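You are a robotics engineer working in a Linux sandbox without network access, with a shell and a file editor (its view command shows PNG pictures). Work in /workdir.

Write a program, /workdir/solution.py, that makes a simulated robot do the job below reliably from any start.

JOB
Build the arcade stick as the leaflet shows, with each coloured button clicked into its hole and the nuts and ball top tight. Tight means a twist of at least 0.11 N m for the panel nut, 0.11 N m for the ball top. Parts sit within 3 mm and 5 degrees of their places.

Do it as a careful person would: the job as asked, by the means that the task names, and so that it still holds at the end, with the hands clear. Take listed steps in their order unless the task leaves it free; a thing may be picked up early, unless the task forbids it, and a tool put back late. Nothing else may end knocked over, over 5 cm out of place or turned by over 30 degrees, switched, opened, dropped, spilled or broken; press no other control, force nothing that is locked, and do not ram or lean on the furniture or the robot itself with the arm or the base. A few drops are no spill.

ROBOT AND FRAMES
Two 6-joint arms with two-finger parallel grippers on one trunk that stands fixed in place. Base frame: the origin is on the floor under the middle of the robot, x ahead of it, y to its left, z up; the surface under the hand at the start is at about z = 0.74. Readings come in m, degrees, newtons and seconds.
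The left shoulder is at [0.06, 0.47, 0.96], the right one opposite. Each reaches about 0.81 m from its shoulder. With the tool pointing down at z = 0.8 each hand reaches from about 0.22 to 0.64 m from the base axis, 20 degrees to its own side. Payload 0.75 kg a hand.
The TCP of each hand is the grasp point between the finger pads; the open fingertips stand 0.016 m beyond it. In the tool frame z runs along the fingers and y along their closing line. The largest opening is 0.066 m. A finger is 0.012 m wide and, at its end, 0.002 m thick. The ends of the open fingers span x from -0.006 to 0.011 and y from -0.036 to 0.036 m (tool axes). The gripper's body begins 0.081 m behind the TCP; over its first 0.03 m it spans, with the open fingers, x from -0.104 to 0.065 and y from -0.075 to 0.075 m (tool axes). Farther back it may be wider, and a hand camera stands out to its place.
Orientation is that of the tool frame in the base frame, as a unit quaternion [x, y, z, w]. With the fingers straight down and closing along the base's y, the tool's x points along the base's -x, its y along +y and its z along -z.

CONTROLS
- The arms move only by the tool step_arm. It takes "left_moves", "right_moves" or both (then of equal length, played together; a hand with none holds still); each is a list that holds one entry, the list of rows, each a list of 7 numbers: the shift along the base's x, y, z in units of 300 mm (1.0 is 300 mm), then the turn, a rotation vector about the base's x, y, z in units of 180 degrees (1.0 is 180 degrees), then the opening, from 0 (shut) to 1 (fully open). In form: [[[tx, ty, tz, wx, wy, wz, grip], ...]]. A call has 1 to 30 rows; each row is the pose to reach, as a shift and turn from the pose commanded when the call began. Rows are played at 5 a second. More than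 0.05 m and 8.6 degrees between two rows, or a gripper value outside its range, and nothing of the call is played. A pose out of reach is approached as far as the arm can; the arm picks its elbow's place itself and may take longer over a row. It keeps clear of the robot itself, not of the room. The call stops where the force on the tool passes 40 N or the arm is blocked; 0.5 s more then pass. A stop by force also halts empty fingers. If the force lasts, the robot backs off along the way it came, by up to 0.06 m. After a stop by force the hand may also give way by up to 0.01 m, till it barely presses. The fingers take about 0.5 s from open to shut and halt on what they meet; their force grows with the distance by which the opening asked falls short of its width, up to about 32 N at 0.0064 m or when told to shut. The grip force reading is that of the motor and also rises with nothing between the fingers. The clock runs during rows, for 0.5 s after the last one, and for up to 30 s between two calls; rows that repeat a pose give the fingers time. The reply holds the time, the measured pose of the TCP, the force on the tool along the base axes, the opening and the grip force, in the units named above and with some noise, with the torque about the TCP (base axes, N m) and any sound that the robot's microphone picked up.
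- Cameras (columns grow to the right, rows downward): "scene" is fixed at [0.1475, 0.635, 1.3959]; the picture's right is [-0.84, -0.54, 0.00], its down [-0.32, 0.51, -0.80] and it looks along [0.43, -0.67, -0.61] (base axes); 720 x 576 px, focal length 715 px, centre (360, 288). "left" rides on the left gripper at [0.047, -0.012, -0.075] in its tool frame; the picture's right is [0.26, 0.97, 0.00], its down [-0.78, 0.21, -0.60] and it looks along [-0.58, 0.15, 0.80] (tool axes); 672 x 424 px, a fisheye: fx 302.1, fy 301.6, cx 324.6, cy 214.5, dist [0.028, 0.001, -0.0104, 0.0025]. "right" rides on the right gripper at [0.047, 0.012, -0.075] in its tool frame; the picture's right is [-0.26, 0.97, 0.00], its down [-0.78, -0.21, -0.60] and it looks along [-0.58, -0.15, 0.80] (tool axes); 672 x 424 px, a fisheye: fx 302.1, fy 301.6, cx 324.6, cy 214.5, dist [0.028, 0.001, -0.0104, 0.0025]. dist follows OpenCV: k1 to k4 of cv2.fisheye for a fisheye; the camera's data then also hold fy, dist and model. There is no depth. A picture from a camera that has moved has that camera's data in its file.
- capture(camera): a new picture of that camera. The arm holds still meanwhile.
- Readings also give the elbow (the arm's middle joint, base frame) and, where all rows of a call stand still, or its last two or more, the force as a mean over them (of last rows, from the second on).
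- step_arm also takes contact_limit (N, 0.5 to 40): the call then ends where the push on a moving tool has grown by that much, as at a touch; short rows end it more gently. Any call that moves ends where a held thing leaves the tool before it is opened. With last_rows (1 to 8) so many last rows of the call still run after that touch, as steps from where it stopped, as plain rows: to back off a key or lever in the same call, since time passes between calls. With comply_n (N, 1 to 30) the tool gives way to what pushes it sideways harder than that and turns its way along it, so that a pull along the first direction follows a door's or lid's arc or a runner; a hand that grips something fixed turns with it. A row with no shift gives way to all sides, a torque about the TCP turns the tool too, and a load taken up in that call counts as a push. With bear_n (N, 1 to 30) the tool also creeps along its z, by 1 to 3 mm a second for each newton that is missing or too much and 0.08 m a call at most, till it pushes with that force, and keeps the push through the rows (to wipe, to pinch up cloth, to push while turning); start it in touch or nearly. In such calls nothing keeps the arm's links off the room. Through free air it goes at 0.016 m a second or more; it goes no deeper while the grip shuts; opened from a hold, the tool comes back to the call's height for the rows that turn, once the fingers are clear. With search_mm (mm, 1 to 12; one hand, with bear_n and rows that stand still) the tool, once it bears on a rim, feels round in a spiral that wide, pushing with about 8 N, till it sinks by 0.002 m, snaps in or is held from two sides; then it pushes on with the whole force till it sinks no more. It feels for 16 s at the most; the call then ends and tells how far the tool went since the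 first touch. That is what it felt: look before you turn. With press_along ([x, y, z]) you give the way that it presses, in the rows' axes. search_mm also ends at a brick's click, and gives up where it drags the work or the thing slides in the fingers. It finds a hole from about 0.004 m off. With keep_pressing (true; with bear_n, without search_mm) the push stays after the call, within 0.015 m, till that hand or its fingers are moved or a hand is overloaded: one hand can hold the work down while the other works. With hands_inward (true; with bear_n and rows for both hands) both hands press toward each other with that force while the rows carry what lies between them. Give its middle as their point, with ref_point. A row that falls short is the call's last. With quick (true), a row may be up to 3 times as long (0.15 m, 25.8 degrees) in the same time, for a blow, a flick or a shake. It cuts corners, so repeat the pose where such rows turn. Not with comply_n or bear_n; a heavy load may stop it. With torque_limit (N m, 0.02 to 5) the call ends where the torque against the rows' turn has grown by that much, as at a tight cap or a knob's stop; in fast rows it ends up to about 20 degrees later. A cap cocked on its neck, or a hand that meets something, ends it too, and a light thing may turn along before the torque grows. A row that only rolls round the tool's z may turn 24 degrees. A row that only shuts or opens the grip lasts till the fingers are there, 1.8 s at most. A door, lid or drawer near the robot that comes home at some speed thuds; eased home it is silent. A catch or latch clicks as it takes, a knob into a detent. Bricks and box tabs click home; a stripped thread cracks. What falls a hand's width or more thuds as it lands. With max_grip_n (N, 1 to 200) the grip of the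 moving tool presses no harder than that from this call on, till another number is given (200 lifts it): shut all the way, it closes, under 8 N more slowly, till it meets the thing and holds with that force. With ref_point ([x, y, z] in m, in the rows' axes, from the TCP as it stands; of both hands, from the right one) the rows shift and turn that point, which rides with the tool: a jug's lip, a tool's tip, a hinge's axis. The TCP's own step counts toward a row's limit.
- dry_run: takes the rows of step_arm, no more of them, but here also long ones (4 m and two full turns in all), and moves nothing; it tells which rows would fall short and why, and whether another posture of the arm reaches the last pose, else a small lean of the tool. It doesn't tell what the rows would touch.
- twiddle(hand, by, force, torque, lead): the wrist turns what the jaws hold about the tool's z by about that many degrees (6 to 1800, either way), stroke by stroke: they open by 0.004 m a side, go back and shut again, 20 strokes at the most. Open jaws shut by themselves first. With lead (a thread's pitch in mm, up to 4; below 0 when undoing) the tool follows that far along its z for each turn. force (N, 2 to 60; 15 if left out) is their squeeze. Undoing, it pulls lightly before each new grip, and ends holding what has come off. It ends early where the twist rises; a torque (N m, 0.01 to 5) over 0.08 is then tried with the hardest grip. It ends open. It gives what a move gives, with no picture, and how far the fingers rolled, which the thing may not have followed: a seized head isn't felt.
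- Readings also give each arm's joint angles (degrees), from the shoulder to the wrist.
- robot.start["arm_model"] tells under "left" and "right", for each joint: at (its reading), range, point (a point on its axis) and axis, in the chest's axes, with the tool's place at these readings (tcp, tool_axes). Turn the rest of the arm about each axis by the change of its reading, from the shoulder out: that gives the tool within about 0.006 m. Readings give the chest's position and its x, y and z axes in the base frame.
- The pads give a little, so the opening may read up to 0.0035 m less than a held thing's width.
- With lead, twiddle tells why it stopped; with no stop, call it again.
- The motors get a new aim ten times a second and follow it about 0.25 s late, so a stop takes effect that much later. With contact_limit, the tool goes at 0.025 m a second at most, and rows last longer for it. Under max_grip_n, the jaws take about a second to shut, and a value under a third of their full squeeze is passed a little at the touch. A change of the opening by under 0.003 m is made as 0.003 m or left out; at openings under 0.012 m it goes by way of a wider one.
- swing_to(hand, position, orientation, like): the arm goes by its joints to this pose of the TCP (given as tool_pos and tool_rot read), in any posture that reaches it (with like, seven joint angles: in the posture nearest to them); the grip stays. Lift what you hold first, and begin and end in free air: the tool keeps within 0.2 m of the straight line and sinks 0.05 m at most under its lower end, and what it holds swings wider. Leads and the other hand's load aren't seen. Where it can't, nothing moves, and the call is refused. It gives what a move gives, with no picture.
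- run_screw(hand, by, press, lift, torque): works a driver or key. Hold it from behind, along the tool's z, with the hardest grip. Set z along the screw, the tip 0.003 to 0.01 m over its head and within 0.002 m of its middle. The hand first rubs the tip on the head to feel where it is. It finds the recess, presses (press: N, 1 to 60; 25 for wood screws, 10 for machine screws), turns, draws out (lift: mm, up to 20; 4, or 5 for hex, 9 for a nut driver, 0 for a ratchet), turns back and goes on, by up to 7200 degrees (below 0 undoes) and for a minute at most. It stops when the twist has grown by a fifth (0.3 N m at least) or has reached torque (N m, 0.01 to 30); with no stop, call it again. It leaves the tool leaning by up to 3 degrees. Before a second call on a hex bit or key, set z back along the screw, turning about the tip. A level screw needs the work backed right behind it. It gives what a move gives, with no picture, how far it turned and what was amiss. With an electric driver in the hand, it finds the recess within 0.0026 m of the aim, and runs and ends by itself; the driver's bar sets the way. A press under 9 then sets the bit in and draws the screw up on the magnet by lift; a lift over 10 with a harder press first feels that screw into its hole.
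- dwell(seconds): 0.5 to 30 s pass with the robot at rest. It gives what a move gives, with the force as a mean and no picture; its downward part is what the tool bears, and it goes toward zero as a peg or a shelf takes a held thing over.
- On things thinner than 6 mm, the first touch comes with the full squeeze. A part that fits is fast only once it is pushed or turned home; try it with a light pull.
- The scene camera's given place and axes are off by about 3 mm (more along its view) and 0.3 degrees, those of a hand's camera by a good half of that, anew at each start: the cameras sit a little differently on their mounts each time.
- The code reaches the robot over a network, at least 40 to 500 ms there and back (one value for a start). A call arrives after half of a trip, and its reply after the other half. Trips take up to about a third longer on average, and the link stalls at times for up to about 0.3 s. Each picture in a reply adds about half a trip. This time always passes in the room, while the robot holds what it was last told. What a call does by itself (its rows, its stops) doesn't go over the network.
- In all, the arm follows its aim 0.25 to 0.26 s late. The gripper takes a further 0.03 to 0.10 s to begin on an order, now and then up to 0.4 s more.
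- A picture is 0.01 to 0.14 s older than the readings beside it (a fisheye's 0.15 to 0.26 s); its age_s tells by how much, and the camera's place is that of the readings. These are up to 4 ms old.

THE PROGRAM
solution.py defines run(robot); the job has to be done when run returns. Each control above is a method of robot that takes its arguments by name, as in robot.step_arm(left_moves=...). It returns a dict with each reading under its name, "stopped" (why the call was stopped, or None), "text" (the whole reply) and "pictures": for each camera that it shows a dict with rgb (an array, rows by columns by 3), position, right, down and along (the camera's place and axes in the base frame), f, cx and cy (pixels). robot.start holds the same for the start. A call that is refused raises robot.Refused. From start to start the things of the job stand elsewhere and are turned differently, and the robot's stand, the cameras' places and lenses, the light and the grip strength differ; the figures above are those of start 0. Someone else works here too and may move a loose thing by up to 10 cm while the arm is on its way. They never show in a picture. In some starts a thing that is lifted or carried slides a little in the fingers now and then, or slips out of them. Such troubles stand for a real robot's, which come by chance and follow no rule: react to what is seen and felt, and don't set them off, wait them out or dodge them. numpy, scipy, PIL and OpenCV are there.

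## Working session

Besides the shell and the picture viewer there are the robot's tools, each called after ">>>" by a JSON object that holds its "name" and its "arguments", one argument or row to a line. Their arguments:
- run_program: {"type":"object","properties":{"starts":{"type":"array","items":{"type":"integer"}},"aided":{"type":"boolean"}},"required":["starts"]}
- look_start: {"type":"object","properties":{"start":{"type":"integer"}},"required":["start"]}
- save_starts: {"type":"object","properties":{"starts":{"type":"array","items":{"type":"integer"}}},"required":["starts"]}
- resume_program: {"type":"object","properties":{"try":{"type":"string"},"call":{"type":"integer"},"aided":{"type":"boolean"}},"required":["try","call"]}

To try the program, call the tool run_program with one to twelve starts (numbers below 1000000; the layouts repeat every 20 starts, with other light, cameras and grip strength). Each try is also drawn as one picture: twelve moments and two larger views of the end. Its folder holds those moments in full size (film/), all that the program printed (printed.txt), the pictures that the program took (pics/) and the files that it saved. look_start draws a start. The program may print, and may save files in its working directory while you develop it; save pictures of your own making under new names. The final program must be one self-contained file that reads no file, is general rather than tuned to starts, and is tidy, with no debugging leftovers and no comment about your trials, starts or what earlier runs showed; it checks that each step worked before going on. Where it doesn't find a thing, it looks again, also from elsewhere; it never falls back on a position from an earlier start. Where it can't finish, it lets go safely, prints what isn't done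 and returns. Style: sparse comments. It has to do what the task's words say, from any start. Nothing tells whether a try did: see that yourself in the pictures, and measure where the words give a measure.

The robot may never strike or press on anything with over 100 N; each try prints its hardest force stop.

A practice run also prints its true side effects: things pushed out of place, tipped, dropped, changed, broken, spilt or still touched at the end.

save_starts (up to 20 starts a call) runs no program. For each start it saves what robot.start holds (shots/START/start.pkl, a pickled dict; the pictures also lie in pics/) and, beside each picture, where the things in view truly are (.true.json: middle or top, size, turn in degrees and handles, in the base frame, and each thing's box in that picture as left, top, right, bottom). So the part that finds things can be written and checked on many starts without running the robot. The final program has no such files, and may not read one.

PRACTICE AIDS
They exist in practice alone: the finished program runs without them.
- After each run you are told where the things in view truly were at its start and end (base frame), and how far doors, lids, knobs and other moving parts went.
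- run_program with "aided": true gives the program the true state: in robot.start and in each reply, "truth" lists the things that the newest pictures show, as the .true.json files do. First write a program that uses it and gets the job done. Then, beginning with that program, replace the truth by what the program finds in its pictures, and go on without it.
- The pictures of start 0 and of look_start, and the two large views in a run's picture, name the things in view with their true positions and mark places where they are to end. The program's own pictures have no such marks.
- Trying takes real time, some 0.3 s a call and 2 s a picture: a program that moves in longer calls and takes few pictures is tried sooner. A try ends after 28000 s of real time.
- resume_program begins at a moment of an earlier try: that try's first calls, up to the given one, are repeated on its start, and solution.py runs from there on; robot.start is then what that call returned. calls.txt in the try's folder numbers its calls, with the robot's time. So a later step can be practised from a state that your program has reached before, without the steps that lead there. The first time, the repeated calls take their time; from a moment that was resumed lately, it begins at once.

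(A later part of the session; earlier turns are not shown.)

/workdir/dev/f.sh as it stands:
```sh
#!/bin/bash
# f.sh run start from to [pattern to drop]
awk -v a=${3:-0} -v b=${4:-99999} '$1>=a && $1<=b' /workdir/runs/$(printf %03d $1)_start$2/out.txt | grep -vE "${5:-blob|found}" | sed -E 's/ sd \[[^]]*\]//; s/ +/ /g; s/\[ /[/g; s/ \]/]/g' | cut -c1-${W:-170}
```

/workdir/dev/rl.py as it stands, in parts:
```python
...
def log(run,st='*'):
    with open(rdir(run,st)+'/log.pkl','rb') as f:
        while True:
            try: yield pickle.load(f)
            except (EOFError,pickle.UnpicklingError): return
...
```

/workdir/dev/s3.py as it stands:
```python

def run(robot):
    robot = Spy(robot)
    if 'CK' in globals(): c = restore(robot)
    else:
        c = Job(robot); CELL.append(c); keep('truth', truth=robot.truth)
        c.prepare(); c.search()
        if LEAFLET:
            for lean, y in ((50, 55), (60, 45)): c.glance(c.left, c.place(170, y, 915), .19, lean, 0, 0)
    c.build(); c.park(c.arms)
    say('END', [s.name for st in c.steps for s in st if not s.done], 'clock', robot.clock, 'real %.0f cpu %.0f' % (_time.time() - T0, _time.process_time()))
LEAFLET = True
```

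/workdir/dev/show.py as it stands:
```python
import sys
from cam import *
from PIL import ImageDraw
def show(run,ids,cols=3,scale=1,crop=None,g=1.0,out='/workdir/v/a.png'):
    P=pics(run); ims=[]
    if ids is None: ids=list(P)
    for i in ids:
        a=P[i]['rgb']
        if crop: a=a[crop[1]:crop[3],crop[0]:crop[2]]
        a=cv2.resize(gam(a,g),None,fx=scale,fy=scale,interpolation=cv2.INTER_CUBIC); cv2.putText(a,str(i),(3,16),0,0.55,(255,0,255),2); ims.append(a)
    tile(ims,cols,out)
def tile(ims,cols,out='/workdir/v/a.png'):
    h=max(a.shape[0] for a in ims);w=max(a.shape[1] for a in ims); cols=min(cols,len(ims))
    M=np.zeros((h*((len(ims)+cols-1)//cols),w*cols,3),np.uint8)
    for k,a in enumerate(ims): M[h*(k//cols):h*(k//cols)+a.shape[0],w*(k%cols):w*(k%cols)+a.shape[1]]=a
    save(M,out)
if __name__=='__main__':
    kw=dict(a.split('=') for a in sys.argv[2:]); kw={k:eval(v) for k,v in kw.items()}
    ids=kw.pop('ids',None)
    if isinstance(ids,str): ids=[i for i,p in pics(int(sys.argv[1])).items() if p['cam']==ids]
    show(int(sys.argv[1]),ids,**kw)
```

```bash
cd /workdir/dev; ./f.sh 32 4 347 366; echo; ./f.sh 32 2 361 398 "blob|found|sink"; echo; ./f.sh 32 2 463 505; python3 - <<'E'
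from rl import *
for run,st,k in ((32,17,152),(32,2,396)):
  for t,n,kw in log(run,st):
    if t=='call' and n==k: print([l for l in kw['reply']['text'].split('\n') if 'reach' in l],kw['reply']['stopped'],[kw['reply'][a+'_joint angles'] for a in ('left','right')], len(list(kw['kw'].values())[0][0]))
E
```

```text
347 look right [-34.43 -66.77 809.8] innov [0.51 0.06 0.18 -0.02 0.06 0.02] n 467 sh 0.68 
347 refit board [0.18 0.32 0.19 -0.09 -0.29 0.49] n 193 sh 0.62 -> [-47.79 -29.69 764.19]
347 sits [0.21 0.31 0.19 -0.09 -0.29 0.49]
347 SLOT panel [0. 0.] clock 803.1 real 452 cpu 122
347 PLAN panel [-35.4 237.8 765.3] t0 s0.77 left cost 1.09 lean 30
352 look left [-34.34 240.96 802.04] BAD
352 refit panel [0.78 0.22 0.62 -0.17 0. 0.1] n 404 sh 0.83 -> [-34.62 238.06 764.44]
353 settle 0 [0.19 -0.21 -0.69 0.2 -0.05 0.03] [0.2 -0.17 -0.68]
354 sink [-33.88 242.38 784.8] lag 0.8 [0.8 -0.4 2.8]
355 sink [-34.31 242.85 777.7] lag -0.4 [0.4 0.3 1.7]
355 at pick err [-0.63 0.45 -0.12 -0.13 0.08 -0.05] -0.00012159650373877451
356 shut width 16.2 of 16.8 33.6
358 look left [-35.43 242.66 795.33] BAD
358 refit panel [-0.96 -0.2 0.37 0.1 -0.42 -0.36] n 263 sh 0.82 -> [-37.35 237.14 782.48]
361 look left [4.2 -2.04 872.7] BAD
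361 refit panel [1.85 -1.35 -4.85 -9.47 -16.98 2.28] n 320 sh 0.77 -> [0.93 -1.77 855.09]
363 look left [-36.67 22.97 848.] BAD
363 refit panel [1.27 -0.59 -0.37 1.56 -9.1 -11.64] n 317 sh 0.69 -> [-41.89 26.03 831.48]
364 >> step_arm stopped in row 6 (left hand): the held thing left the tool; the commanded pose is now the measured one []
364 TROUBLE the left hand did not get through: stopped in row 6 (left hand): the held thing left the tool; the commanded pose is now the measured one
366 SLOT panel [0. 0.] clock 844.4 real 479 cpu 123

361 look right [-34.09 -65.1 812.08] innov [0.16 -0.07 0.38 0.05 -0.07 -0.13] n 488 sh 0.61 
361 refit board [-0.07 -0.41 0.37 0.66 -0.94 -0.2] n 201 sh 0.48 -> [-47.98 -30.35 764.37]
361 sits [0.02 -0.35 0.37 0.66 -0.94 -0.2]
361 SLOT panel [0. 0.] clock 948.4 real 540 cpu 148
361 PLAN panel [-34.5 238. 766.1] t0 s0.54 left cost 0.69 lean 25
366 look left [-33.84 241.03 801.69] innov [-0.13 0.26 -0.36 0.06 0.08 -0.07] n 16 sh 0.99 BAD
366 refit panel [0.22 -0.32 -0.27 -0.01 0.05 -0.03] n 391 sh 0.83 -> [-34.26 237.69 764.36]
367 settle 0 [0.55 -0.73 0.15 0.13 -0.13 -0.08] [0.58 -0.71 0.16]
370 at pick err [-0.61 0.44 -0.9 -0.17 0.19 -0.14] -0.0009034175655756593
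371 shut width 15.9 of 16.8 20.1
373 look left [-33.77 243.18 797.5] BAD
373 refit panel [-0.83 -0.4 0. 0.07 -0.15 -0.3] n 280 sh 0.83 -> [-36.29 237.04 784.68]
376 look left [5.1 -0.12 867.73] BAD
376 refit panel [-0.15 0.05 0.02 0.02 -0.02 -0.02] n 276 sh 0.79 -> [-1.35 2.48 855.02]
378 look left [6.42 -1.53 828.72] innov [0.39 -0.06 0.16 -0.08 -0.09 0.09] n 26 sh 0.57 BAD
378 refit panel [0.06 -0.03 -0.01 -0.09 -0.21 -0.06] n 265 sh 0.83 -> [0.09 0.94 815.95]
379 settle 0 [0.71 -2.16 3.3 -0.48 -0.25 -0.14] [0.77 -2.25 3.25]
380 settle 1 [-0.24 1.08 -0.19 0.26 0.04 -0.08] [-0.25 1.15 -0.18]
381 settle 2 [0.58 -0.05 3.45 -0.08 -0. 0.48] [0.56 -0.12 3.44]
382 settle 3 [-0.66 -1.06 -0.42 -0.22 -0.01 0.02] [-0.66 -1.12 -0.43]
383 settle 4 [-1.53 -0.89 -2.16 -0.18 -0.04 0.14] [-1.53 -0.95 -2.17]
384 settle 5 [-0.7 -1.31 2.07 -0.07 -0.04 -0.29] [-0.68 -1.29 2.07]
385 settle 6 [0.53 -0.41 2.24 0.09 0.08 0.47] [0.49 -0.44 2.26]
386 settle 7 [-2.35 -1.77 -2.66 -0.04 -0.09 -0.23] [-2.32 -1.75 -2.67]
387 look left [8.65 -0.67 829.46] innov [0.46 -0.14 0.38 -0.14 -0.05 0.13] n 25 sh 0.54 BAD
387 refit panel [0.4 -0.38 -1.27 -1.74 -7.12 1.42] n 309 sh 0.82 -> [2.91 1.33 815.42]
387 seat 0 off 6.22 [2.91 1.33 15.42 -1.72 -7.03 1.64]
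388 settle 0 [-1.69 -1.88 2.86 0.09 -0.1 -0.53] [-1.64 -1.79 2.85]
389 settle 1 [0.7 0.17 0.83 -0.38 -0.07 0.18] [0.71 0.06 0.8]
390 settle 2 [0.97 -0.91 8.36 -0.53 -0.21 0.3] [1.01 -1.07 8.31]
391 settle 3 [1.33 -0.59 2.95 -0.41 -0.16 0.25] [1.35 -0.72 2.91]
392 settle 4 [1.12 0.24 -0.29 -0.14 -0.12 0.27] [1.13 0.17 -0.31]
393 settle 5 [-0.27 -0.3 -0.77 -0.12 -0.04 -0.19] [-0.25 -0.3 -0.78]
394 look left [7.62 -2.29 827.94] innov [0.14 -0.07 0.19 -0.11 -0.06 0.02] n 32 sh 0.53 BAD
394 refit panel [0.29 -0.25 -1.16 -0.47 -3.45 0.31] n 313 sh 0.80 -> [0.63 0.04 813.62]
394 seat 1 off 1.73 [0.63 0.04 13.62 -0.35 -3.4 0.51]
395 settle 0 [2.89 -4.64 3.99 -0.1 -0.04 -0.05] [2.9 -4.65 3.98]
396 TROUBLE the left hand did not get through: out of reach
398 SLOT panel [0. 0.] clock 1032.3 real 604 cpu 150

463 look left [5.61 -1.47 840.03] innov [-0.13 0.5 -0.26 -0.03 -0.12 0.17] n 44 sh 0.60 BAD
463 refit panel [1.11 -1.24 0.38 -0.06 0.08 0.05] n 374 sh 0.78 -> [1.11 -1.24 800.38]
463 sits [1.11 -1.24 0.38 -0.06 0.08 0.05]
463 SLOT nut [-64. -104.] clock 1205.0 real 712 cpu 186
463 PLAN nut [-115.2 -164.8 756.6] t0 s0.52 right cost 0.04 lean 0
468 look right [-111.7 -161.57 798.86] innov [0.05 -0.7 -0.26 0.09 -0.13 0.14] n 392 sh 0.64 
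468 refit nut [0.45 -0.43 0.09 0.01 -0.05 0.] n 47 sh 0.64 -> [-114.79 -165.26 750.75]
469 settle 0 [-1.16 -1.19 -0.76 -0.14 0.26 -0.13] [-1.22 -1.22 -0.75]
470 settle 1 [0.86 -0.1 -0.17 -0.13 -0.18 -0.02] [0.89 -0.13 -0.17]
471 sink [-113.29 -164.1 778.41] lag -0.8 [-0.2 0.8 1.7]
472 sink [-113.14 -163.98 773.09] lag -0.0 [-0.9 -0.2 2.2]
473 sink [-113.02 -164.04 772.16] lag 0.1 [0.3 0.1 0.3]
473 at pick err [-0.51 -0.69 -0.09 0.11 0.18 -0.03] -8.951993937089675e-05
474 shut width 21.0 of 22.0 20.1
476 look right [-113.49 -164.64 794.29] innov [0.36 -0.01 0.03 0.12 -0.04 0.02] n 320 sh 0.65 
476 refit nut [0. -0.61 -0.18 -0.39 0.55 -0.] n 38 sh 0.73 -> [-114.81 -165.98 773.47]
479 look right [-64.19 -101.91 846.81] innov [0.58 -0.32 0.54 -0.13 -0.01 0.31] n 219 sh 0.58 
479 refit nut [-0.03 -0.11 0.12 -0.97 0.1 0.01] n 39 sh 0.85 -> [-64.2 -104.12 826.13]
480 settle 0 [0.4 -1.47 -0.89 -0.14 -0.02 0.05] [0.41 -1.52 -0.89]
481 settle 1 [-0.48 0.71 0.93 -0.23 0.09 0.02] [-0.51 0.63 0.94]
482 settle 2 [-0. 0.21 -0.29 0.2 0.07 0.03] [-0.03 0.29 -0.3]
483 look right [-63.57 -102.47 834.15] innov [0.21 -0.36 -0.8 0.05 -0.18 0.4] n 198 sh 0.56 
483 refit nut [-0.14 -0.21 0.47 -0.22 -0.27 0.01] n 38 sh 0.85 -> [-64.04 -104.73 813.51]
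483 seat 0 off 0.74 [-0.04 -0.73 10.51 -0.43 -0.35 0.13]
484 settle 0 [-0.02 0.08 0.62 0.03 0.1 -0.06] [-0.05 0.09 0.62]
485 look right [-63.35 -102.19 832.77] innov [0.22 -0.13 -0.17 0.05 -0.16 0.25] n 192 sh 0.57 
485 refit nut [0. -0.08 -0.04 -0.48 -0.05 0.01] n 37 sh 0.86 -> [-63.91 -104.18 812.5]
485 seat 1 off 0.20 [0.09 -0.18 9.5 -0.5 -0.15 0.06]
486 sink [-63.02 -102.82 830.92] lag -0.0 [0.8 1.6 3.9]
487 sink [-62.81 -102.83 830.9] lag 2.0 [0.3 0.6 9.6]
488 sink [-62.81 -102.81 830.81] lag 3.6 [-0.9 -1.8 10.2]
488 rests [0.59 -0.83 7.38 -0.48 -0.13 -0.07]
489 turned 7 [0.46 -0.31 0.16 0. -0.05 0.17] [3.4 1.3 3.6]
492 look right [-61.89 -102.05 861.3] innov [0.75 0.02 -0.56 0.01 -0.14 -0.23] n 267 sh 0.60 
492 refit nut [0.24 -1.13 3.34 0.1 -0.43 0.] n 47 sh 0.83 -> [-63.72 -105.12 812.04]
492 sits [0.28 -1.12 9.04 -0.04 -0.45 35.]
492 TROUBLE the nut does not sit right
492 SLOT nut [64. -104.] clock 1265.2 real 751 cpu 188
492 PLAN nut [-63.8 -105.1 817.9] t0 s0.83 right cost 0.27 lean 15
495 look right [-64.12 -106.1 859.61] innov [0.75 0.94 0.4 0.04 -0.2 -0.32] n 299 sh 0.55 
495 refit nut [-0.45 -0.39 0.05 0.02 -0.02 0.] n 48 sh 0.88 -> [-64.17 -105.51 812.09]
496 settle 0 [-0.1 0.12 0.22 -0.13 0.04 0.1] [-0.11 0.09 0.22]
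497 sink [-64.13 -105.48 841.37] lag 0.8 [-0.1 1.6 1.4]
498 sink [-63.75 -105.03 835.53] lag 0.8 [0.2 0.3 1.4]
499 sink [-63.9 -105.03 833.33] lag 0.1 [0.2 0.8 1.1]
499 at pick err [0.59 0.67 -0.62 0.21 -0.05 -0.11] -0.0006239873102671378
500 shut width 21.0 of 22.0 20.2
502 look right [-69.66 -104.83 837.41] innov [2.3 -1.45 0.52 -0.38 0.2 0.15] n 215 sh 0.50 
502 refit nut [-0.11 0.5 -1.12 -0.77 0.75 0.01] n 36 sh 0.66 -> [-69.49 -106.13 815.42]
503 >> step_arm stopped in row 3 (right hand): the held thing left the tool; the commanded pose is now the measured one []
503 TROUBLE the right hand did not get through: stopped in row 3 (right hand): the held thing left the tool; the commanded pose is now the measured one
505 SLOT nut [-64. 104.] clock 1290.0 real 766 cpu 189
["right hand out of reach, approached as far as the arm can: row 5 (row 5: the arm would meet the robot's body; short by 0.012 m and 0.0 degrees)"] None [[8.3, -7.5, 0.0, 113.7, 1.0, 73.6, -2.7], [91.7, 34.2, 0.0, 95.7, -54.8, 66.7, -58.2]] 9
['left hand out of reach, approached as far as the arm can: row 3 (row 3: joint 2 at its end (1 is at the shoulder); short by 0.017 m and 1.0 degrees)'] None [[43.9, 70.3, 0.0, 12.8, 8.7, 82.5, 6.3], [9.6, -9.0, 0.0, 115.4, 0.8, 72.1, 0.1]] 7
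```

```bash
cd /workdir/dev; ls; wc -l src/*.py common.py s3.py; cat mk.sh; cat src/a_geom.py
```

```text
D15.pkl
D6.pkl
ba.py
ba2.pkl
ba2.py
cam.py
common.py
common_v2.py
dry.py
e1.py
e10.py
e11.py
e2.py
e3.py
e4.py
e5.py
e6.py
e7.py
e8.py
e9.py
explib.py
f.sh
found_0.pkl
found_1.pkl
found_10.pkl
found_2.pkl
found_3.pkl
found_4.pkl
found_5.pkl
found_6.pkl
found_7.pkl
found_8.pkl
found_9.pkl
g.pkl
g2.pkl
g3_1.0.pkl
g3_2.0.pkl
g4.pkl
harness.py
kin.py
lib.py
mk.sh
mont.py
o1.txt
o2.txt
pf2.py
pfit.py
plt.py
poses15.pkl
poses6.pkl
poses6b.pkl
r1.py
r2.py
r3.py
r3a.py
r4.py
r4a.py
r5.py
r6.py
r7.py
r8.py
rl.py
s1.py
s2.py
s3.py
show.py
src
src_v0
src_v1
src_v2
src_v3
sv.py
t1.py
t10.py
t11.py
t12.py
t13.py
t14.py
t15.py
t16.py
t17.py
t18.py
t19.py
t2.py
t20.py
t21.py
t22.py
t23.py
t24.py
t25.py
t26.py
t27.py
t28.py
t29.py
t3.py
t30.py
t31.py
t32.py
t33.py
t34.py
t35.py
t36.py
t37.py
t38.py
t39.py
t4.py
t40.py
t41.py
t42.py
t43.py
t44.py
t45.py
t46.py
t47.py
t48.py
t49.py
t5.py
t50.py
t51.py
t52.py
t53.py
t54.py
t55.py
t56.py
t57.py
t58.py
t59.py
t6.py
t60.py
t61.py
t62.py
t63.py
t64.py
t65.py
t66.py
t67.py
t7.py
t8.py
t9.py
trk.py
truth.py
zoom.py
  492 src/a_geom.py
  298 src/b_arm.py
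  147 src/c_kit.py
  141 src/d_plan.py
  156 src/e_find.py
  202 src/f_cell.py
  377 src/g_job.py
   46 common.py
   12 s3.py
 1871 total
#!/bin/bash
cd /workdir/dev; cat src/[a-x]_*.py > lib.py; cat lib.py harness.py "$@" > /workdir/solution.py; echo "def note(*a): pass" >> lib.py
if [ -n "$CK" ]; then python3 -c "
import base64,zlib,sys,pickle
b=open('/workdir/runs/$CK','rb').read(); print('resume at call',pickle.loads(b)[0],file=sys.stderr); print('CK =',base64.b64encode(zlib.compress(b)))" >> /workdir/solution.py; fi
python3 -m py_compile /workdir/solution.py
"""Builds the arcade stick. Poses are in the base frame; the kit's own measures are from the floor under the case's middle."""
import collections
import copy
import functools
import itertools

import cv2
import numpy as np
from scipy import ndimage
from scipy.linalg import block_diag
from scipy.spatial.transform import Rotation

MM = 1e-3
DEG = np.pi / 180
EX, EY, EZ = np.eye(3)
norm = np.linalg.norm


class Trouble(Exception):
    """A step did not work out."""


def rot(v):
    return cv2.Rodrigues(np.asarray(v, float))[0]


def rotvec(R):
    return Rotation.from_matrix(R).as_rotvec()


def unit(v):
    return v / np.maximum(norm(v, axis=-1, keepdims=True), 1e-12)


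def frame(p=(0, 0, 0), R=np.eye(3)):
    T = np.eye(4)
    T[:3, :3], T[:3, 3] = R, p
    return T


def inv(T):
    return frame(-T[:3, :3].T @ T[:3, 3], T[:3, :3].T)


def apply(T, P):
    return np.asarray(P) @ T[:3, :3].T + T[:3, 3]


def moved(T, d, pivot=None):
    """T shifted by d[:3] and turned by d[3:] about the pivot, its own origin if none is given."""
    pivot = T[:3, 3] if pivot is None else pivot
    R = rot(d[3:])
    return frame(pivot + d[:3] + R @ (T[:3, 3] - pivot), R @ T[:3, :3])


def shifted(T, v):
    return frame(T[:3, 3] + v, T[:3, :3])


def gap(A, B):
    return np.r_[A[:3, 3] - B[:3, 3], rotvec(A[:3, :3] @ B[:3, :3].T)]


def angle(a, b):
    return np.arccos(np.clip(unit(a) @ unit(b), -1, 1))


def wrap(a, period=2 * np.pi):
    return (a + period / 2) % period - period / 2


def heading(v):
    return np.arctan2(v[1], v[0])


def level(a):
    return np.array([np.cos(a), np.sin(a), 0.0])


def spread(shift, turn):
    """Covariance of a pose from its deviations in mm and degrees."""
    return np.diag(np.r_[np.broadcast_to(shift, 3) * MM, np.broadcast_to(turn, 3) * DEG] ** 2 + 1e-12)


class View:
    """A picture with its lens and its camera's pose."""

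    GAIN = 30000

    def __init__(self, picture, pose):
        self.rgb, self.pose = picture['rgb'], pose
        self.focal = np.array([picture['f'], picture.get('fy', picture['f'])])
        self.centre = np.array([picture['cx'], picture['cy']])
        self.dist = picture['dist'] if picture.get('model') == 'fisheye' else None
        smooth = cv2.GaussianBlur(self.rgb.astype(np.float32) / 255, (0, 0), 0.8) ** 0.8
        self.slopes = [cv2.Sobel(smooth, cv2.CV_32F, k, 1 - k, scale=self.GAIN / 8).astype(np.int16) for k in (1, 0)]
        self.free = np.zeros(self.rgb.shape[:2], bool)
        self.free[3:-3, 3:-3] = True
        if self.dist is not None:
            v, u = np.indices(self.free.shape)
            self.free &= np.hypot(u - self.centre[0], v - self.centre[1]) < 325
        self.maps = {}

    @property
    def eye(self):
        return self.pose[:3, 3]

    def bend(self, t):
        (k1, k2, k3, k4), s = self.dist, t * t
        return 1 + s * (k1 + s * (k2 + s * (k3 + s * k4)))

    def project(self, P):
        q = (np.asarray(P) - self.eye) @ self.pose[:3, :3]
        if self.dist is None:
            return q[..., :2] / np.maximum(q[..., 2:], 1e-3) * self.focal + self.centre
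        r = np.sqrt(q[..., 0] ** 2 + q[..., 1] ** 2 + 1e-18)
        t = np.arctan2(r, q[..., 2])
        return q[..., :2] * (t * self.bend(np.minimum(t, 1.4)) / r)[..., None] * self.focal + self.centre

    def ray(self, uv):
        m = (np.asarray(uv, float) - self.centre) / self.focal
        if self.dist is None:
            return unit(np.concatenate([m, np.ones_like(m[..., :1])], -1)) @ self.pose[:3, :3].T
        t = bent = norm(m, axis=-1, keepdims=True)
        for _ in range(5):
            t = bent / self.bend(t)
        return np.concatenate([unit(m) * np.sin(t), np.cos(t)], -1) @ self.pose[:3, :3].T

    def hit(self, uv, z):
        d = self.ray(uv)
        return self.eye + d * ((z - self.eye[2]) / d[..., 2:])

    def shows(self, uv):
        h, w = self.free.shape
        i = np.round(uv).astype(int)
        return self.free[np.clip(i[..., 1], 0, h - 1), np.clip(i[..., 0], 0, w - 1)]

    @staticmethod
    def sample(image, uv):
        grid = uv.reshape(-1, uv.shape[-2], 2).astype(np.float32)
        return cv2.remap(image, grid, None, cv2.INTER_LINEAR).reshape(uv.shape[:-1] + image.shape[2:])

    def normals(self, P, T):
        uv = self.project(P)
        t = unit(self.project(P + T * 1e-4) - uv)
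        return uv, np.stack([t[..., 1], -t[..., 0]], -1)

    def flow(self, P, pivot):
        """How the points move in the picture as their body shifts and turns about the pivot."""
        steps = [np.broadcast_to(e, P.shape) for e in np.eye(3)] + [np.cross(e, P - pivot) for e in np.eye(3)]
        return np.moveaxis(self.project(P + 1e-5 * np.array(steps)) - self.project(P), 0, -1) / 1e-5

    def edge_field(self):
        """For each pixel: how clear an edge it is on, and twice the angle of that edge's normal."""
        gx, gy = (g.astype(np.float32) / self.GAIN for g in self.slopes)
        xx, yy, xy = (np.einsum('ijk,ijk->ij', a, b) for a, b in ((gx, gx), (gy, gy), (gx, gy)))
        return np.clip((np.sqrt(xx + yy) - 0.008) / 0.045, 0, 1) * self.free, np.arctan2(2 * xy, xx - yy)

    def edge_maps(self, blur):
        """For eight directions, how much edge there is around each pixel; at half the size for a wide blur."""
        if blur not in self.maps:
            size, way = self.edge_field()
            maps = [size * np.square(np.square(np.maximum(np.cos(way - np.float32(k * np.pi / 4)), 0))) for k in range(8)]
            if blur >= 2:
                maps = [cv2.resize(m, None, fx=0.5, fy=0.5, interpolation=cv2.INTER_AREA) for m in maps]
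            maps = np.array([cv2.GaussianBlur(m, (0, 0), blur / 2 if blur >= 2 else blur) for m in maps])
            self.maps[blur] = (maps - 0.7 * maps.mean(0)).astype(np.float16)
        return self.maps[blur]

    def edge_score(self, uv, n, blur):
        """How well edges with these normals show at these pixels."""
        maps = self.edge_maps(blur)
        i = (uv + 0.5).astype(np.int32) >> int(blur >= 2)
        way = np.round(np.arctan2(n[..., 1], n[..., 0]) / (np.pi / 8)).astype(int) % 8
        return maps[way, np.clip(i[..., 1], 0, maps.shape[1] - 1), np.clip(i[..., 0], 0, maps.shape[2] - 1)].astype(np.float32)

    def peaks(self, uv, n, reach):
        """Along each normal, at every half pixel: the exact place of an edge there, and its strength."""
        o = np.arange(-reach - 0.5, reach + 0.51, 0.5)
        line = uv[:, None] + o[:, None] * n[:, None]
        gx, gy = (self.sample(g, line) / self.GAIN for g in self.slopes)
        nx, ny = n[:, 0, None, None], n[:, 1, None, None]
        across, along = norm(gx * nx + gy * ny, axis=2), norm(gx * ny - gy * nx, axis=2)
        a, b, c = across[:, :-2], across[:, 1:-1], across[:, 2:]
        peak = (b >= a) & (b > c) & (b > 1.5 * along[:, 1:-1]) & (b > 0.01)
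        return o[1:-1] + peak * 0.25 * (a - c) / np.minimum(a - 2 * b + c, -1e-9), peak * b

    def find_edges(self, uv, n, reach):
        """Distance to the likeliest edge along each normal, and its weight."""
        off, size = self.peaks(uv, n, reach)
        best = np.arange(len(uv)), (np.sqrt(np.minimum(size, 0.12)) * np.exp(-0.5 * (off / (0.6 * reach)) ** 2)).argmax(1)
        return off[best], np.minimum(size[best] / 0.04, 1)


class Shape:
    """Edges, round sides and solid blocks of a body. Sizes are given in mm."""

    step = 1.2

    def __init__(self):
        self.P, self.T, self.W = np.zeros((0, 3)), np.zeros((0, 3)), np.zeros(0)
        self.boxes, self.drums, self.sides, self.balls = [], [], [], []

    def add(self, P, T, weight):
        self.P, self.T = np.vstack([self.P, P * MM]), np.vstack([self.T, np.broadcast_to(T, P.shape)])
        self.W = np.r_[self.W, np.full(len(P), weight)]

    def line(self, a, b, weight=1.0):
        a, b = np.array(a, float), np.array(b, float)
        n = max(2, int(norm(b - a) / self.step))
        self.add(a + (b - a) * ((np.arange(n) + 0.5) / n)[:, None], unit(b - a), weight)

    def loop(self, corners, z, weight=1.0):
        for a, b in zip(corners, corners[1:] + corners[:1]):
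            self.line((*a, z), (*b, z), weight)

    def circle(self, centre, r, weight=1.0, start=0.0, span=2 * np.pi):
        n = max(int(1.6 * span), int(r * span / self.step))
        a = start + span * (np.arange(n) + 0.5) / n
        self.add(np.array(centre) + r * np.c_[np.cos(a), np.sin(a), 0 * a], np.c_[-np.sin(a), np.cos(a), 0 * a], weight)

    def outline(self, x, y, z, r=0.0, weight=1.0):
        for k in range(2):
            self.line((x[k], y[0] + r, z), (x[k], y[1] - r, z), weight)
            self.line((x[0] + r, y[k], z), (x[1] - r, y[k], z), weight)
        if r > 2:
            for k, c in enumerate([(x[1] - r, y[1] - r), (x[0] + r, y[1] - r), (x[0] + r, y[0] + r), (x[1] - r, y[0] + r)]):
                self.circle((*c, z), r, weight, k * np.pi / 2, np.pi / 2)

    def solid(self, x, y, z):
        self.boxes.append(np.sort(np.array([x, y, z], float)).T * MM)

    def box(self, x, y, z, weight=1.0):
        self.solid(x, y, z)
        for h in z:
            self.outline(x, y, h, 0, weight)
        for c in itertools.product(x, y):
            self.line((*c, z[0]), (*c, z[1]), weight)

    def drum(self, r, z, at=(0, 0), rims=(1.0, 1.0), weight=1.0):
        self.drums.append(np.array([*at, r, *z]) * MM)
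        if weight:
            self.sides.append((self.drums[-1], weight))
        for h, w in zip(z, rims):
            if w:
                self.circle((*at, h), r, w)

    def bounds(self):
        corners = self.boxes + [[(x - r, y - r, z0), (x + r, y + r, z1)] for x, y, r, z0, z1 in self.drums]
        corners = np.vstack(corners + [[centre - r, centre + r] for centre, r in self.balls])
        return corners.min(0), corners.max(0)

    def edges(self, eye):
        """Points, tangents and weights of the edges, with the outlines of round parts as the eye sees them."""
        P, T, W = [self.P], [self.T], [self.W]
        for (x, y, r, z0, z1), weight in self.sides:
            d = eye[:2] - (x, y)
            if norm(d) > 1.2 * r:
                n = max(1, int((z1 - z0) / MM / self.step))
                for a in heading(d) + np.array([-1, 1]) * np.arccos(r / norm(d)):
                    P.append(r * level(a) + np.c_[np.full(n, x), np.full(n, y), z0 + (z1 - z0) * (np.arange(n) + 0.5) / n])
                    T.append(np.tile(EZ, (n, 1)))
                    W.append(np.full(n, weight))
        for centre, r in self.balls:
            d = eye - centre
            e1 = unit(np.cross(d, (0.3, 0.5, 0.1)))
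            e2, a, k = np.cross(unit(d), e1), np.arange(90)[:, None] * np.pi / 45, r * r / (d @ d)
            P.append(centre + k * d + r * np.sqrt(1 - k) * (np.cos(a) * e1 + np.sin(a) * e2))
            T.append(np.cos(a) * e2 - np.sin(a) * e1)
            W.append(np.ones(90))
        return np.vstack(P), np.vstack(T), np.concatenate(W)

    def hides(self, P, eye, grow=-0.3 * MM):
        """Which points lie behind the solids."""
        d = (eye - P)[:, None] + 1e-12
        hidden = np.zeros(len(P), bool)
        if self.boxes:
            B = np.array(self.boxes)
            a, b = (B[:, 0] - grow - P[:, None]) / d, (B[:, 1] + grow - P[:, None]) / d
            hidden |= (np.maximum(np.minimum(a, b).max(2), 0) < np.minimum(np.maximum(a, b).min(2), 1)).any(1)
        if self.drums:
            x, y, r, z0, z1 = np.array(self.drums).T
            px, py, dd = P[:, :1] - x, P[:, 1:2] - y, (d[..., :2] ** 2).sum(2)
            mid = -(px * d[..., 0] + py * d[..., 1]) / dd
            half = np.sqrt(np.maximum(mid ** 2 - (px ** 2 + py ** 2 - (r + grow) ** 2) / dd, 0))
            a, b = (z0 - grow - P[:, 2:]) / d[..., 2], (z1 + grow - P[:, 2:]) / d[..., 2]
            first = np.maximum(np.maximum(np.minimum(a, b), mid - half), 0)
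            hidden |= (first < np.minimum(np.minimum(np.maximum(a, b), mid + half), 1)).any(1)
        for centre, r in self.balls:
            t = np.clip(((centre - P) * d[:, 0]).sum(1) / (d[:, 0] ** 2).sum(1), 0, 1)
            hidden |= norm(P + t[:, None] * d[:, 0] - centre, axis=1) < r + grow
        return hidden

    def skin(self):
        """Some points on the outside."""
        P = np.vstack([self.edges(eye)[0] for eye in np.eye(3)])
        return P[::max(1, len(P) // 250)]

    def distance(self, P):
        """Distance of each point from the solids, below zero inside."""
        best = np.full(len(P), 1.0)
        parts = []
        if self.boxes:
            B = np.array(self.boxes)
            parts.append(np.maximum(B[:, 0] - P[:, None], P[:, None] - B[:, 1]))
        if self.drums:
            x, y, r, z0, z1 = np.array(self.drums).T
            parts.append(np.stack([np.hypot(P[:, :1] - x, P[:, 1:2] - y) - r, np.maximum(z0 - P[:, 2:], P[:, 2:] - z1)], -1))
        for out in parts:
            best = np.minimum(best, (norm(np.maximum(out, 0), axis=2) + np.minimum(out.max(2), 0)).min(1))
        for centre, r in self.balls:
            best = np.minimum(best, norm(P - centre, axis=1) - r)
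        return best


class Thing:
    def __init__(self, kind, shape, pose, colour=None):
        self.kind, self.shape, self.pose, self.colour = kind, shape, pose, colour
        self.fitted = False

    @property
    def at(self):
        return self.pose[:3, 3]

    @property
    def axis(self):
        return self.pose[:3, 2]

    @property
    def name(self):
        return f'{self.colour} button' if self.kind == 'button' else self.kind

    @property
    def tilt(self):
        return angle(self.axis, EZ)

    @property
    def middle(self):
        return apply(self.pose, sum(self.shape.bounds) / 2)

    @property
    def size(self):
        return (self.shape.bounds[1] - self.shape.bounds[0]).max()

    def distance(self, P):
        return self.shape.distance(apply(inv(self.pose), P))

    def hides(self, P, eye, grow):
        back = inv(self.pose)
        return self.shape.hides(apply(back, P), apply(back, eye), grow)

    def put(self, pose):
        other = copy.copy(self)
        other.pose = pose
        return other


def seen_edges(view, things, others=()):
    """The edges of the things that neither they, the others nor the fingers hide."""
    parts = []
    for thing in things:
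        P, T, W = thing.shape.edges(apply(inv(thing.pose), view.eye))
        parts.append((apply(thing.pose, P), T @ thing.pose[:3, :3].T, W))
    P, T, W = (np.concatenate(x) for x in zip(*parts))
    uv = view.project(P)
    length = np.cumsum(np.minimum(norm(view.project(P + T * Shape.step * MM) - uv, axis=1) / 4, 1))
    keep = np.nonzero(view.shows(uv) & (np.diff(np.floor(length), prepend=0) > 0))[0]
    for group, grow in ((things, -0.3 * MM), (others, 0.7 * MM)):
        for thing in group:
            keep = keep[~thing.hides(P[keep], view.eye, grow)]
    return P[keep], T[keep], W[keep]


class Fit:
    """The motion d about a pivot that lays model edges on those of the pictures; each picture may slip by `slack` pixels."""

    def __init__(self, views, sets, pivot, cov, d, reaches, slack=1e-3):
        self.pivot, slips = pivot, np.eye(len(views))
        prior, x = block_diag(np.linalg.inv(cov), np.eye(2 * len(views)) / slack ** 2), np.r_[d, np.zeros(2 * len(views))]
        for reach in reaches:
            motion, rows = moved(np.eye(4), x[:6], pivot), []
            for view, (P, T, W), own in zip(views, sets, slips):
                P = apply(motion, P)
                uv, n = view.normals(P, T @ motion[:3, :3].T)
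                off, w = view.find_edges(uv + own @ x[6:].reshape(-1, 2), n, reach)
                rows.append((np.c_[np.einsum('ij,ijk->ik', n, view.flow(P, pivot + x[:3])), np.kron(own, n)], off, w * W, W))
            J, off, w, W = (np.concatenate(column) for column in zip(*rows))
            step = 0 * x
            for scale in (0.5, 0.35, 0.3):
                soft = w / (1 + ((off - J @ step) / (scale * reach)) ** 2) ** 2
                info = (J.T * soft) @ J
                step = np.linalg.solve(info + prior, (J.T * soft) @ off - prior @ x)
            x = x + step
        self.d, self.info, self.cov, self.count = x[:6], info[:6, :6], np.linalg.inv(info + prior)[:6, :6], W.sum()
        self.matched = (w * np.exp(-((off - J @ step) / 0.9) ** 2)).sum()
        self.share = self.matched / self.count
        self.merit = self.matched - 0.5 * x @ prior @ x
        self.unbiased = self.d + np.linalg.solve(self.info + np.linalg.inv(spread(30, 10)), prior[:6] @ x)


def guesses(views, sets, pivot, cov, count):
    """The likeliest motions on a grid over the directions in which the picture is most in doubt."""
    sizes, axes = np.linalg.eigh(cov)
    root = axes * np.sqrt(np.maximum(sizes, 0))
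    thin = max(1, sum(len(s[0]) for s in sets) // 350)
    data = [(view, *view.normals(P[::thin], T[::thin]), view.flow(P[::thin], pivot), W[::thin])
            for view, (P, T, W) in zip(views, sets)]
    A = np.vstack([np.einsum('ij,ijk->ik', n, flow) for _, _, n, flow, _ in data]) @ root
    _, pixels, ways = np.linalg.svd(A / np.sqrt(len(A)), full_matrices=False)
    for step in (1.5, 2.5, 4.0, 6.0):
        halves = (2.7 * pixels[:4] / step + 0.5).astype(int)
        if np.prod(2 * halves + 1) < 9000:
            break
    grid = np.stack(np.meshgrid(*[np.arange(-h, h + 1) for h in halves], indexing='ij'), -1) * step / pixels[:4]
    D = grid @ ways[:4] @ root.T
    score = sum(view.edge_score(uv + (D @ flow.reshape(-1, 6).T).reshape(D.shape[:-1] + (-1, 2)), n, max(1.5, 0.8 * step)) @ W
                for view, uv, n, flow, W in data)
    score = score * np.exp(-0.015 * (grid ** 2).sum(-1))
    peak = score == ndimage.maximum_filter(score, 3)
    return D[peak][np.argsort(-score[peak])[:count]], step


def rivals(views, sets, pivot, cov, d, count=160, reach=16):
    """The best of many quick fits that start from around d."""
    motion, prior, rows = moved(np.eye(4), d, pivot), np.linalg.inv(cov), []
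    thin = max(1, sum(len(s[0]) for s in sets) // 300)
    for view, (P, T, W) in zip(views, sets):
        P = apply(motion, P[::thin])
        uv, n = view.normals(P, T[::thin] @ motion[:3, :3].T)
        rows.append((np.einsum('ij,ijk->ik', n, view.flow(P, pivot + d[:3])), *view.peaks(uv, n, reach), thin * W[::thin]))
    J, off, size, W = (np.concatenate(x) for x in zip(*rows))
    size, outer, points = np.minimum(size / 0.04, 1), (J[:, :, None] * J[:, None]).reshape(-1, 36), np.arange(len(J))
    root = np.linalg.cholesky(np.linalg.inv(J.T @ J / len(J) / 5 ** 2 + prior))
    D = np.random.default_rng(0).normal(size=(count, 6)) @ root.T
    for blur in (2.5, 1.7, 1.1, 0.7):
        mass, pull = (ndimage.gaussian_filter1d(x, 2 * blur, mode='constant') * 5 * blur for x in (size, size * off))
        pull = pull / (mass + 1e-9)
        for _ in range(3):
            at = points, np.clip(np.round(2 * (D @ J.T + reach)).astype(int), 0, 4 * reach)
            w = W * np.minimum(mass[at], 1)
            D = np.linalg.solve((w @ outer).reshape(-1, 6, 6) + prior, ((w * pull[at]) @ J - prior @ d)[..., None])[..., 0]
    merit = w.sum(1) - 0.5 * (((d + D) @ prior) * (d + D)).sum(1)
    best = []
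    for k in np.argsort(-merit)[:30]:
        if all(np.abs(J @ (D[k] - other)).max() > 2 for other in best):
            best.append(D[k])
    return d + np.array(best[:3])


def align(views, things, cov, others=(), pivot=None, tries=3):
    """Fits things, as one rigid body, to the pictures; None where too little of them is in view."""
    pivot = things[0].at if pivot is None else pivot

    def edges(d):
        there = [t.put(moved(t.pose, d, pivot)) for t in things]
        back = inv(moved(np.eye(4), d, pivot))
        found = [(v, seen_edges(v, there, others)) for v in views]
        found = [(v, (apply(back, P), T @ back[:3, :3].T, W)) for v, (P, T, W) in found if len(P) > 5]
        return tuple(zip(*found)) if sum(len(s[0]) for _, s in found) > 15 else None

    def best_of(starts, reaches):
        return max((Fit(*data, pivot, cov, d, reaches) for d in starts), key=lambda f: f.merit)

    data = edges(np.zeros(6))
    if data is None:
        return None
    starts, step = guesses(*data, pivot, cov, tries)
    best = best_of(starts, (2 * step + 1, step + 2, 3, 2))
    for _ in range(3):
        data = edges(best.d)
        if data is None:
            return None
        last = Fit(*data, pivot, cov, best.d, (3, 2, 2))
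        best = best_of(rivals(*data, pivot, cov, last.d), (3, 2, 2))
        if best.merit < 1.02 * last.merit:
            return max(best, last, key=lambda f: f.merit)
    return best


def scan(views, things, offsets, blur, count):
    """How well the things' edges show when they are shifted by each offset, and how much edge is in view."""
    score, weight = np.zeros(len(offsets)), 0.0
    for view in views:
        P, T, W = seen_edges(view, things)
        thin = max(1, len(P) // count)
        if len(P) > 3:
            P, T, W = P[::thin], T[::thin], W[::thin] * thin
            score += view.edge_score(view.project(P + offsets[:, None]), view.normals(P, T)[1], blur) @ W
            weight += W.sum()
    return score, weight
```

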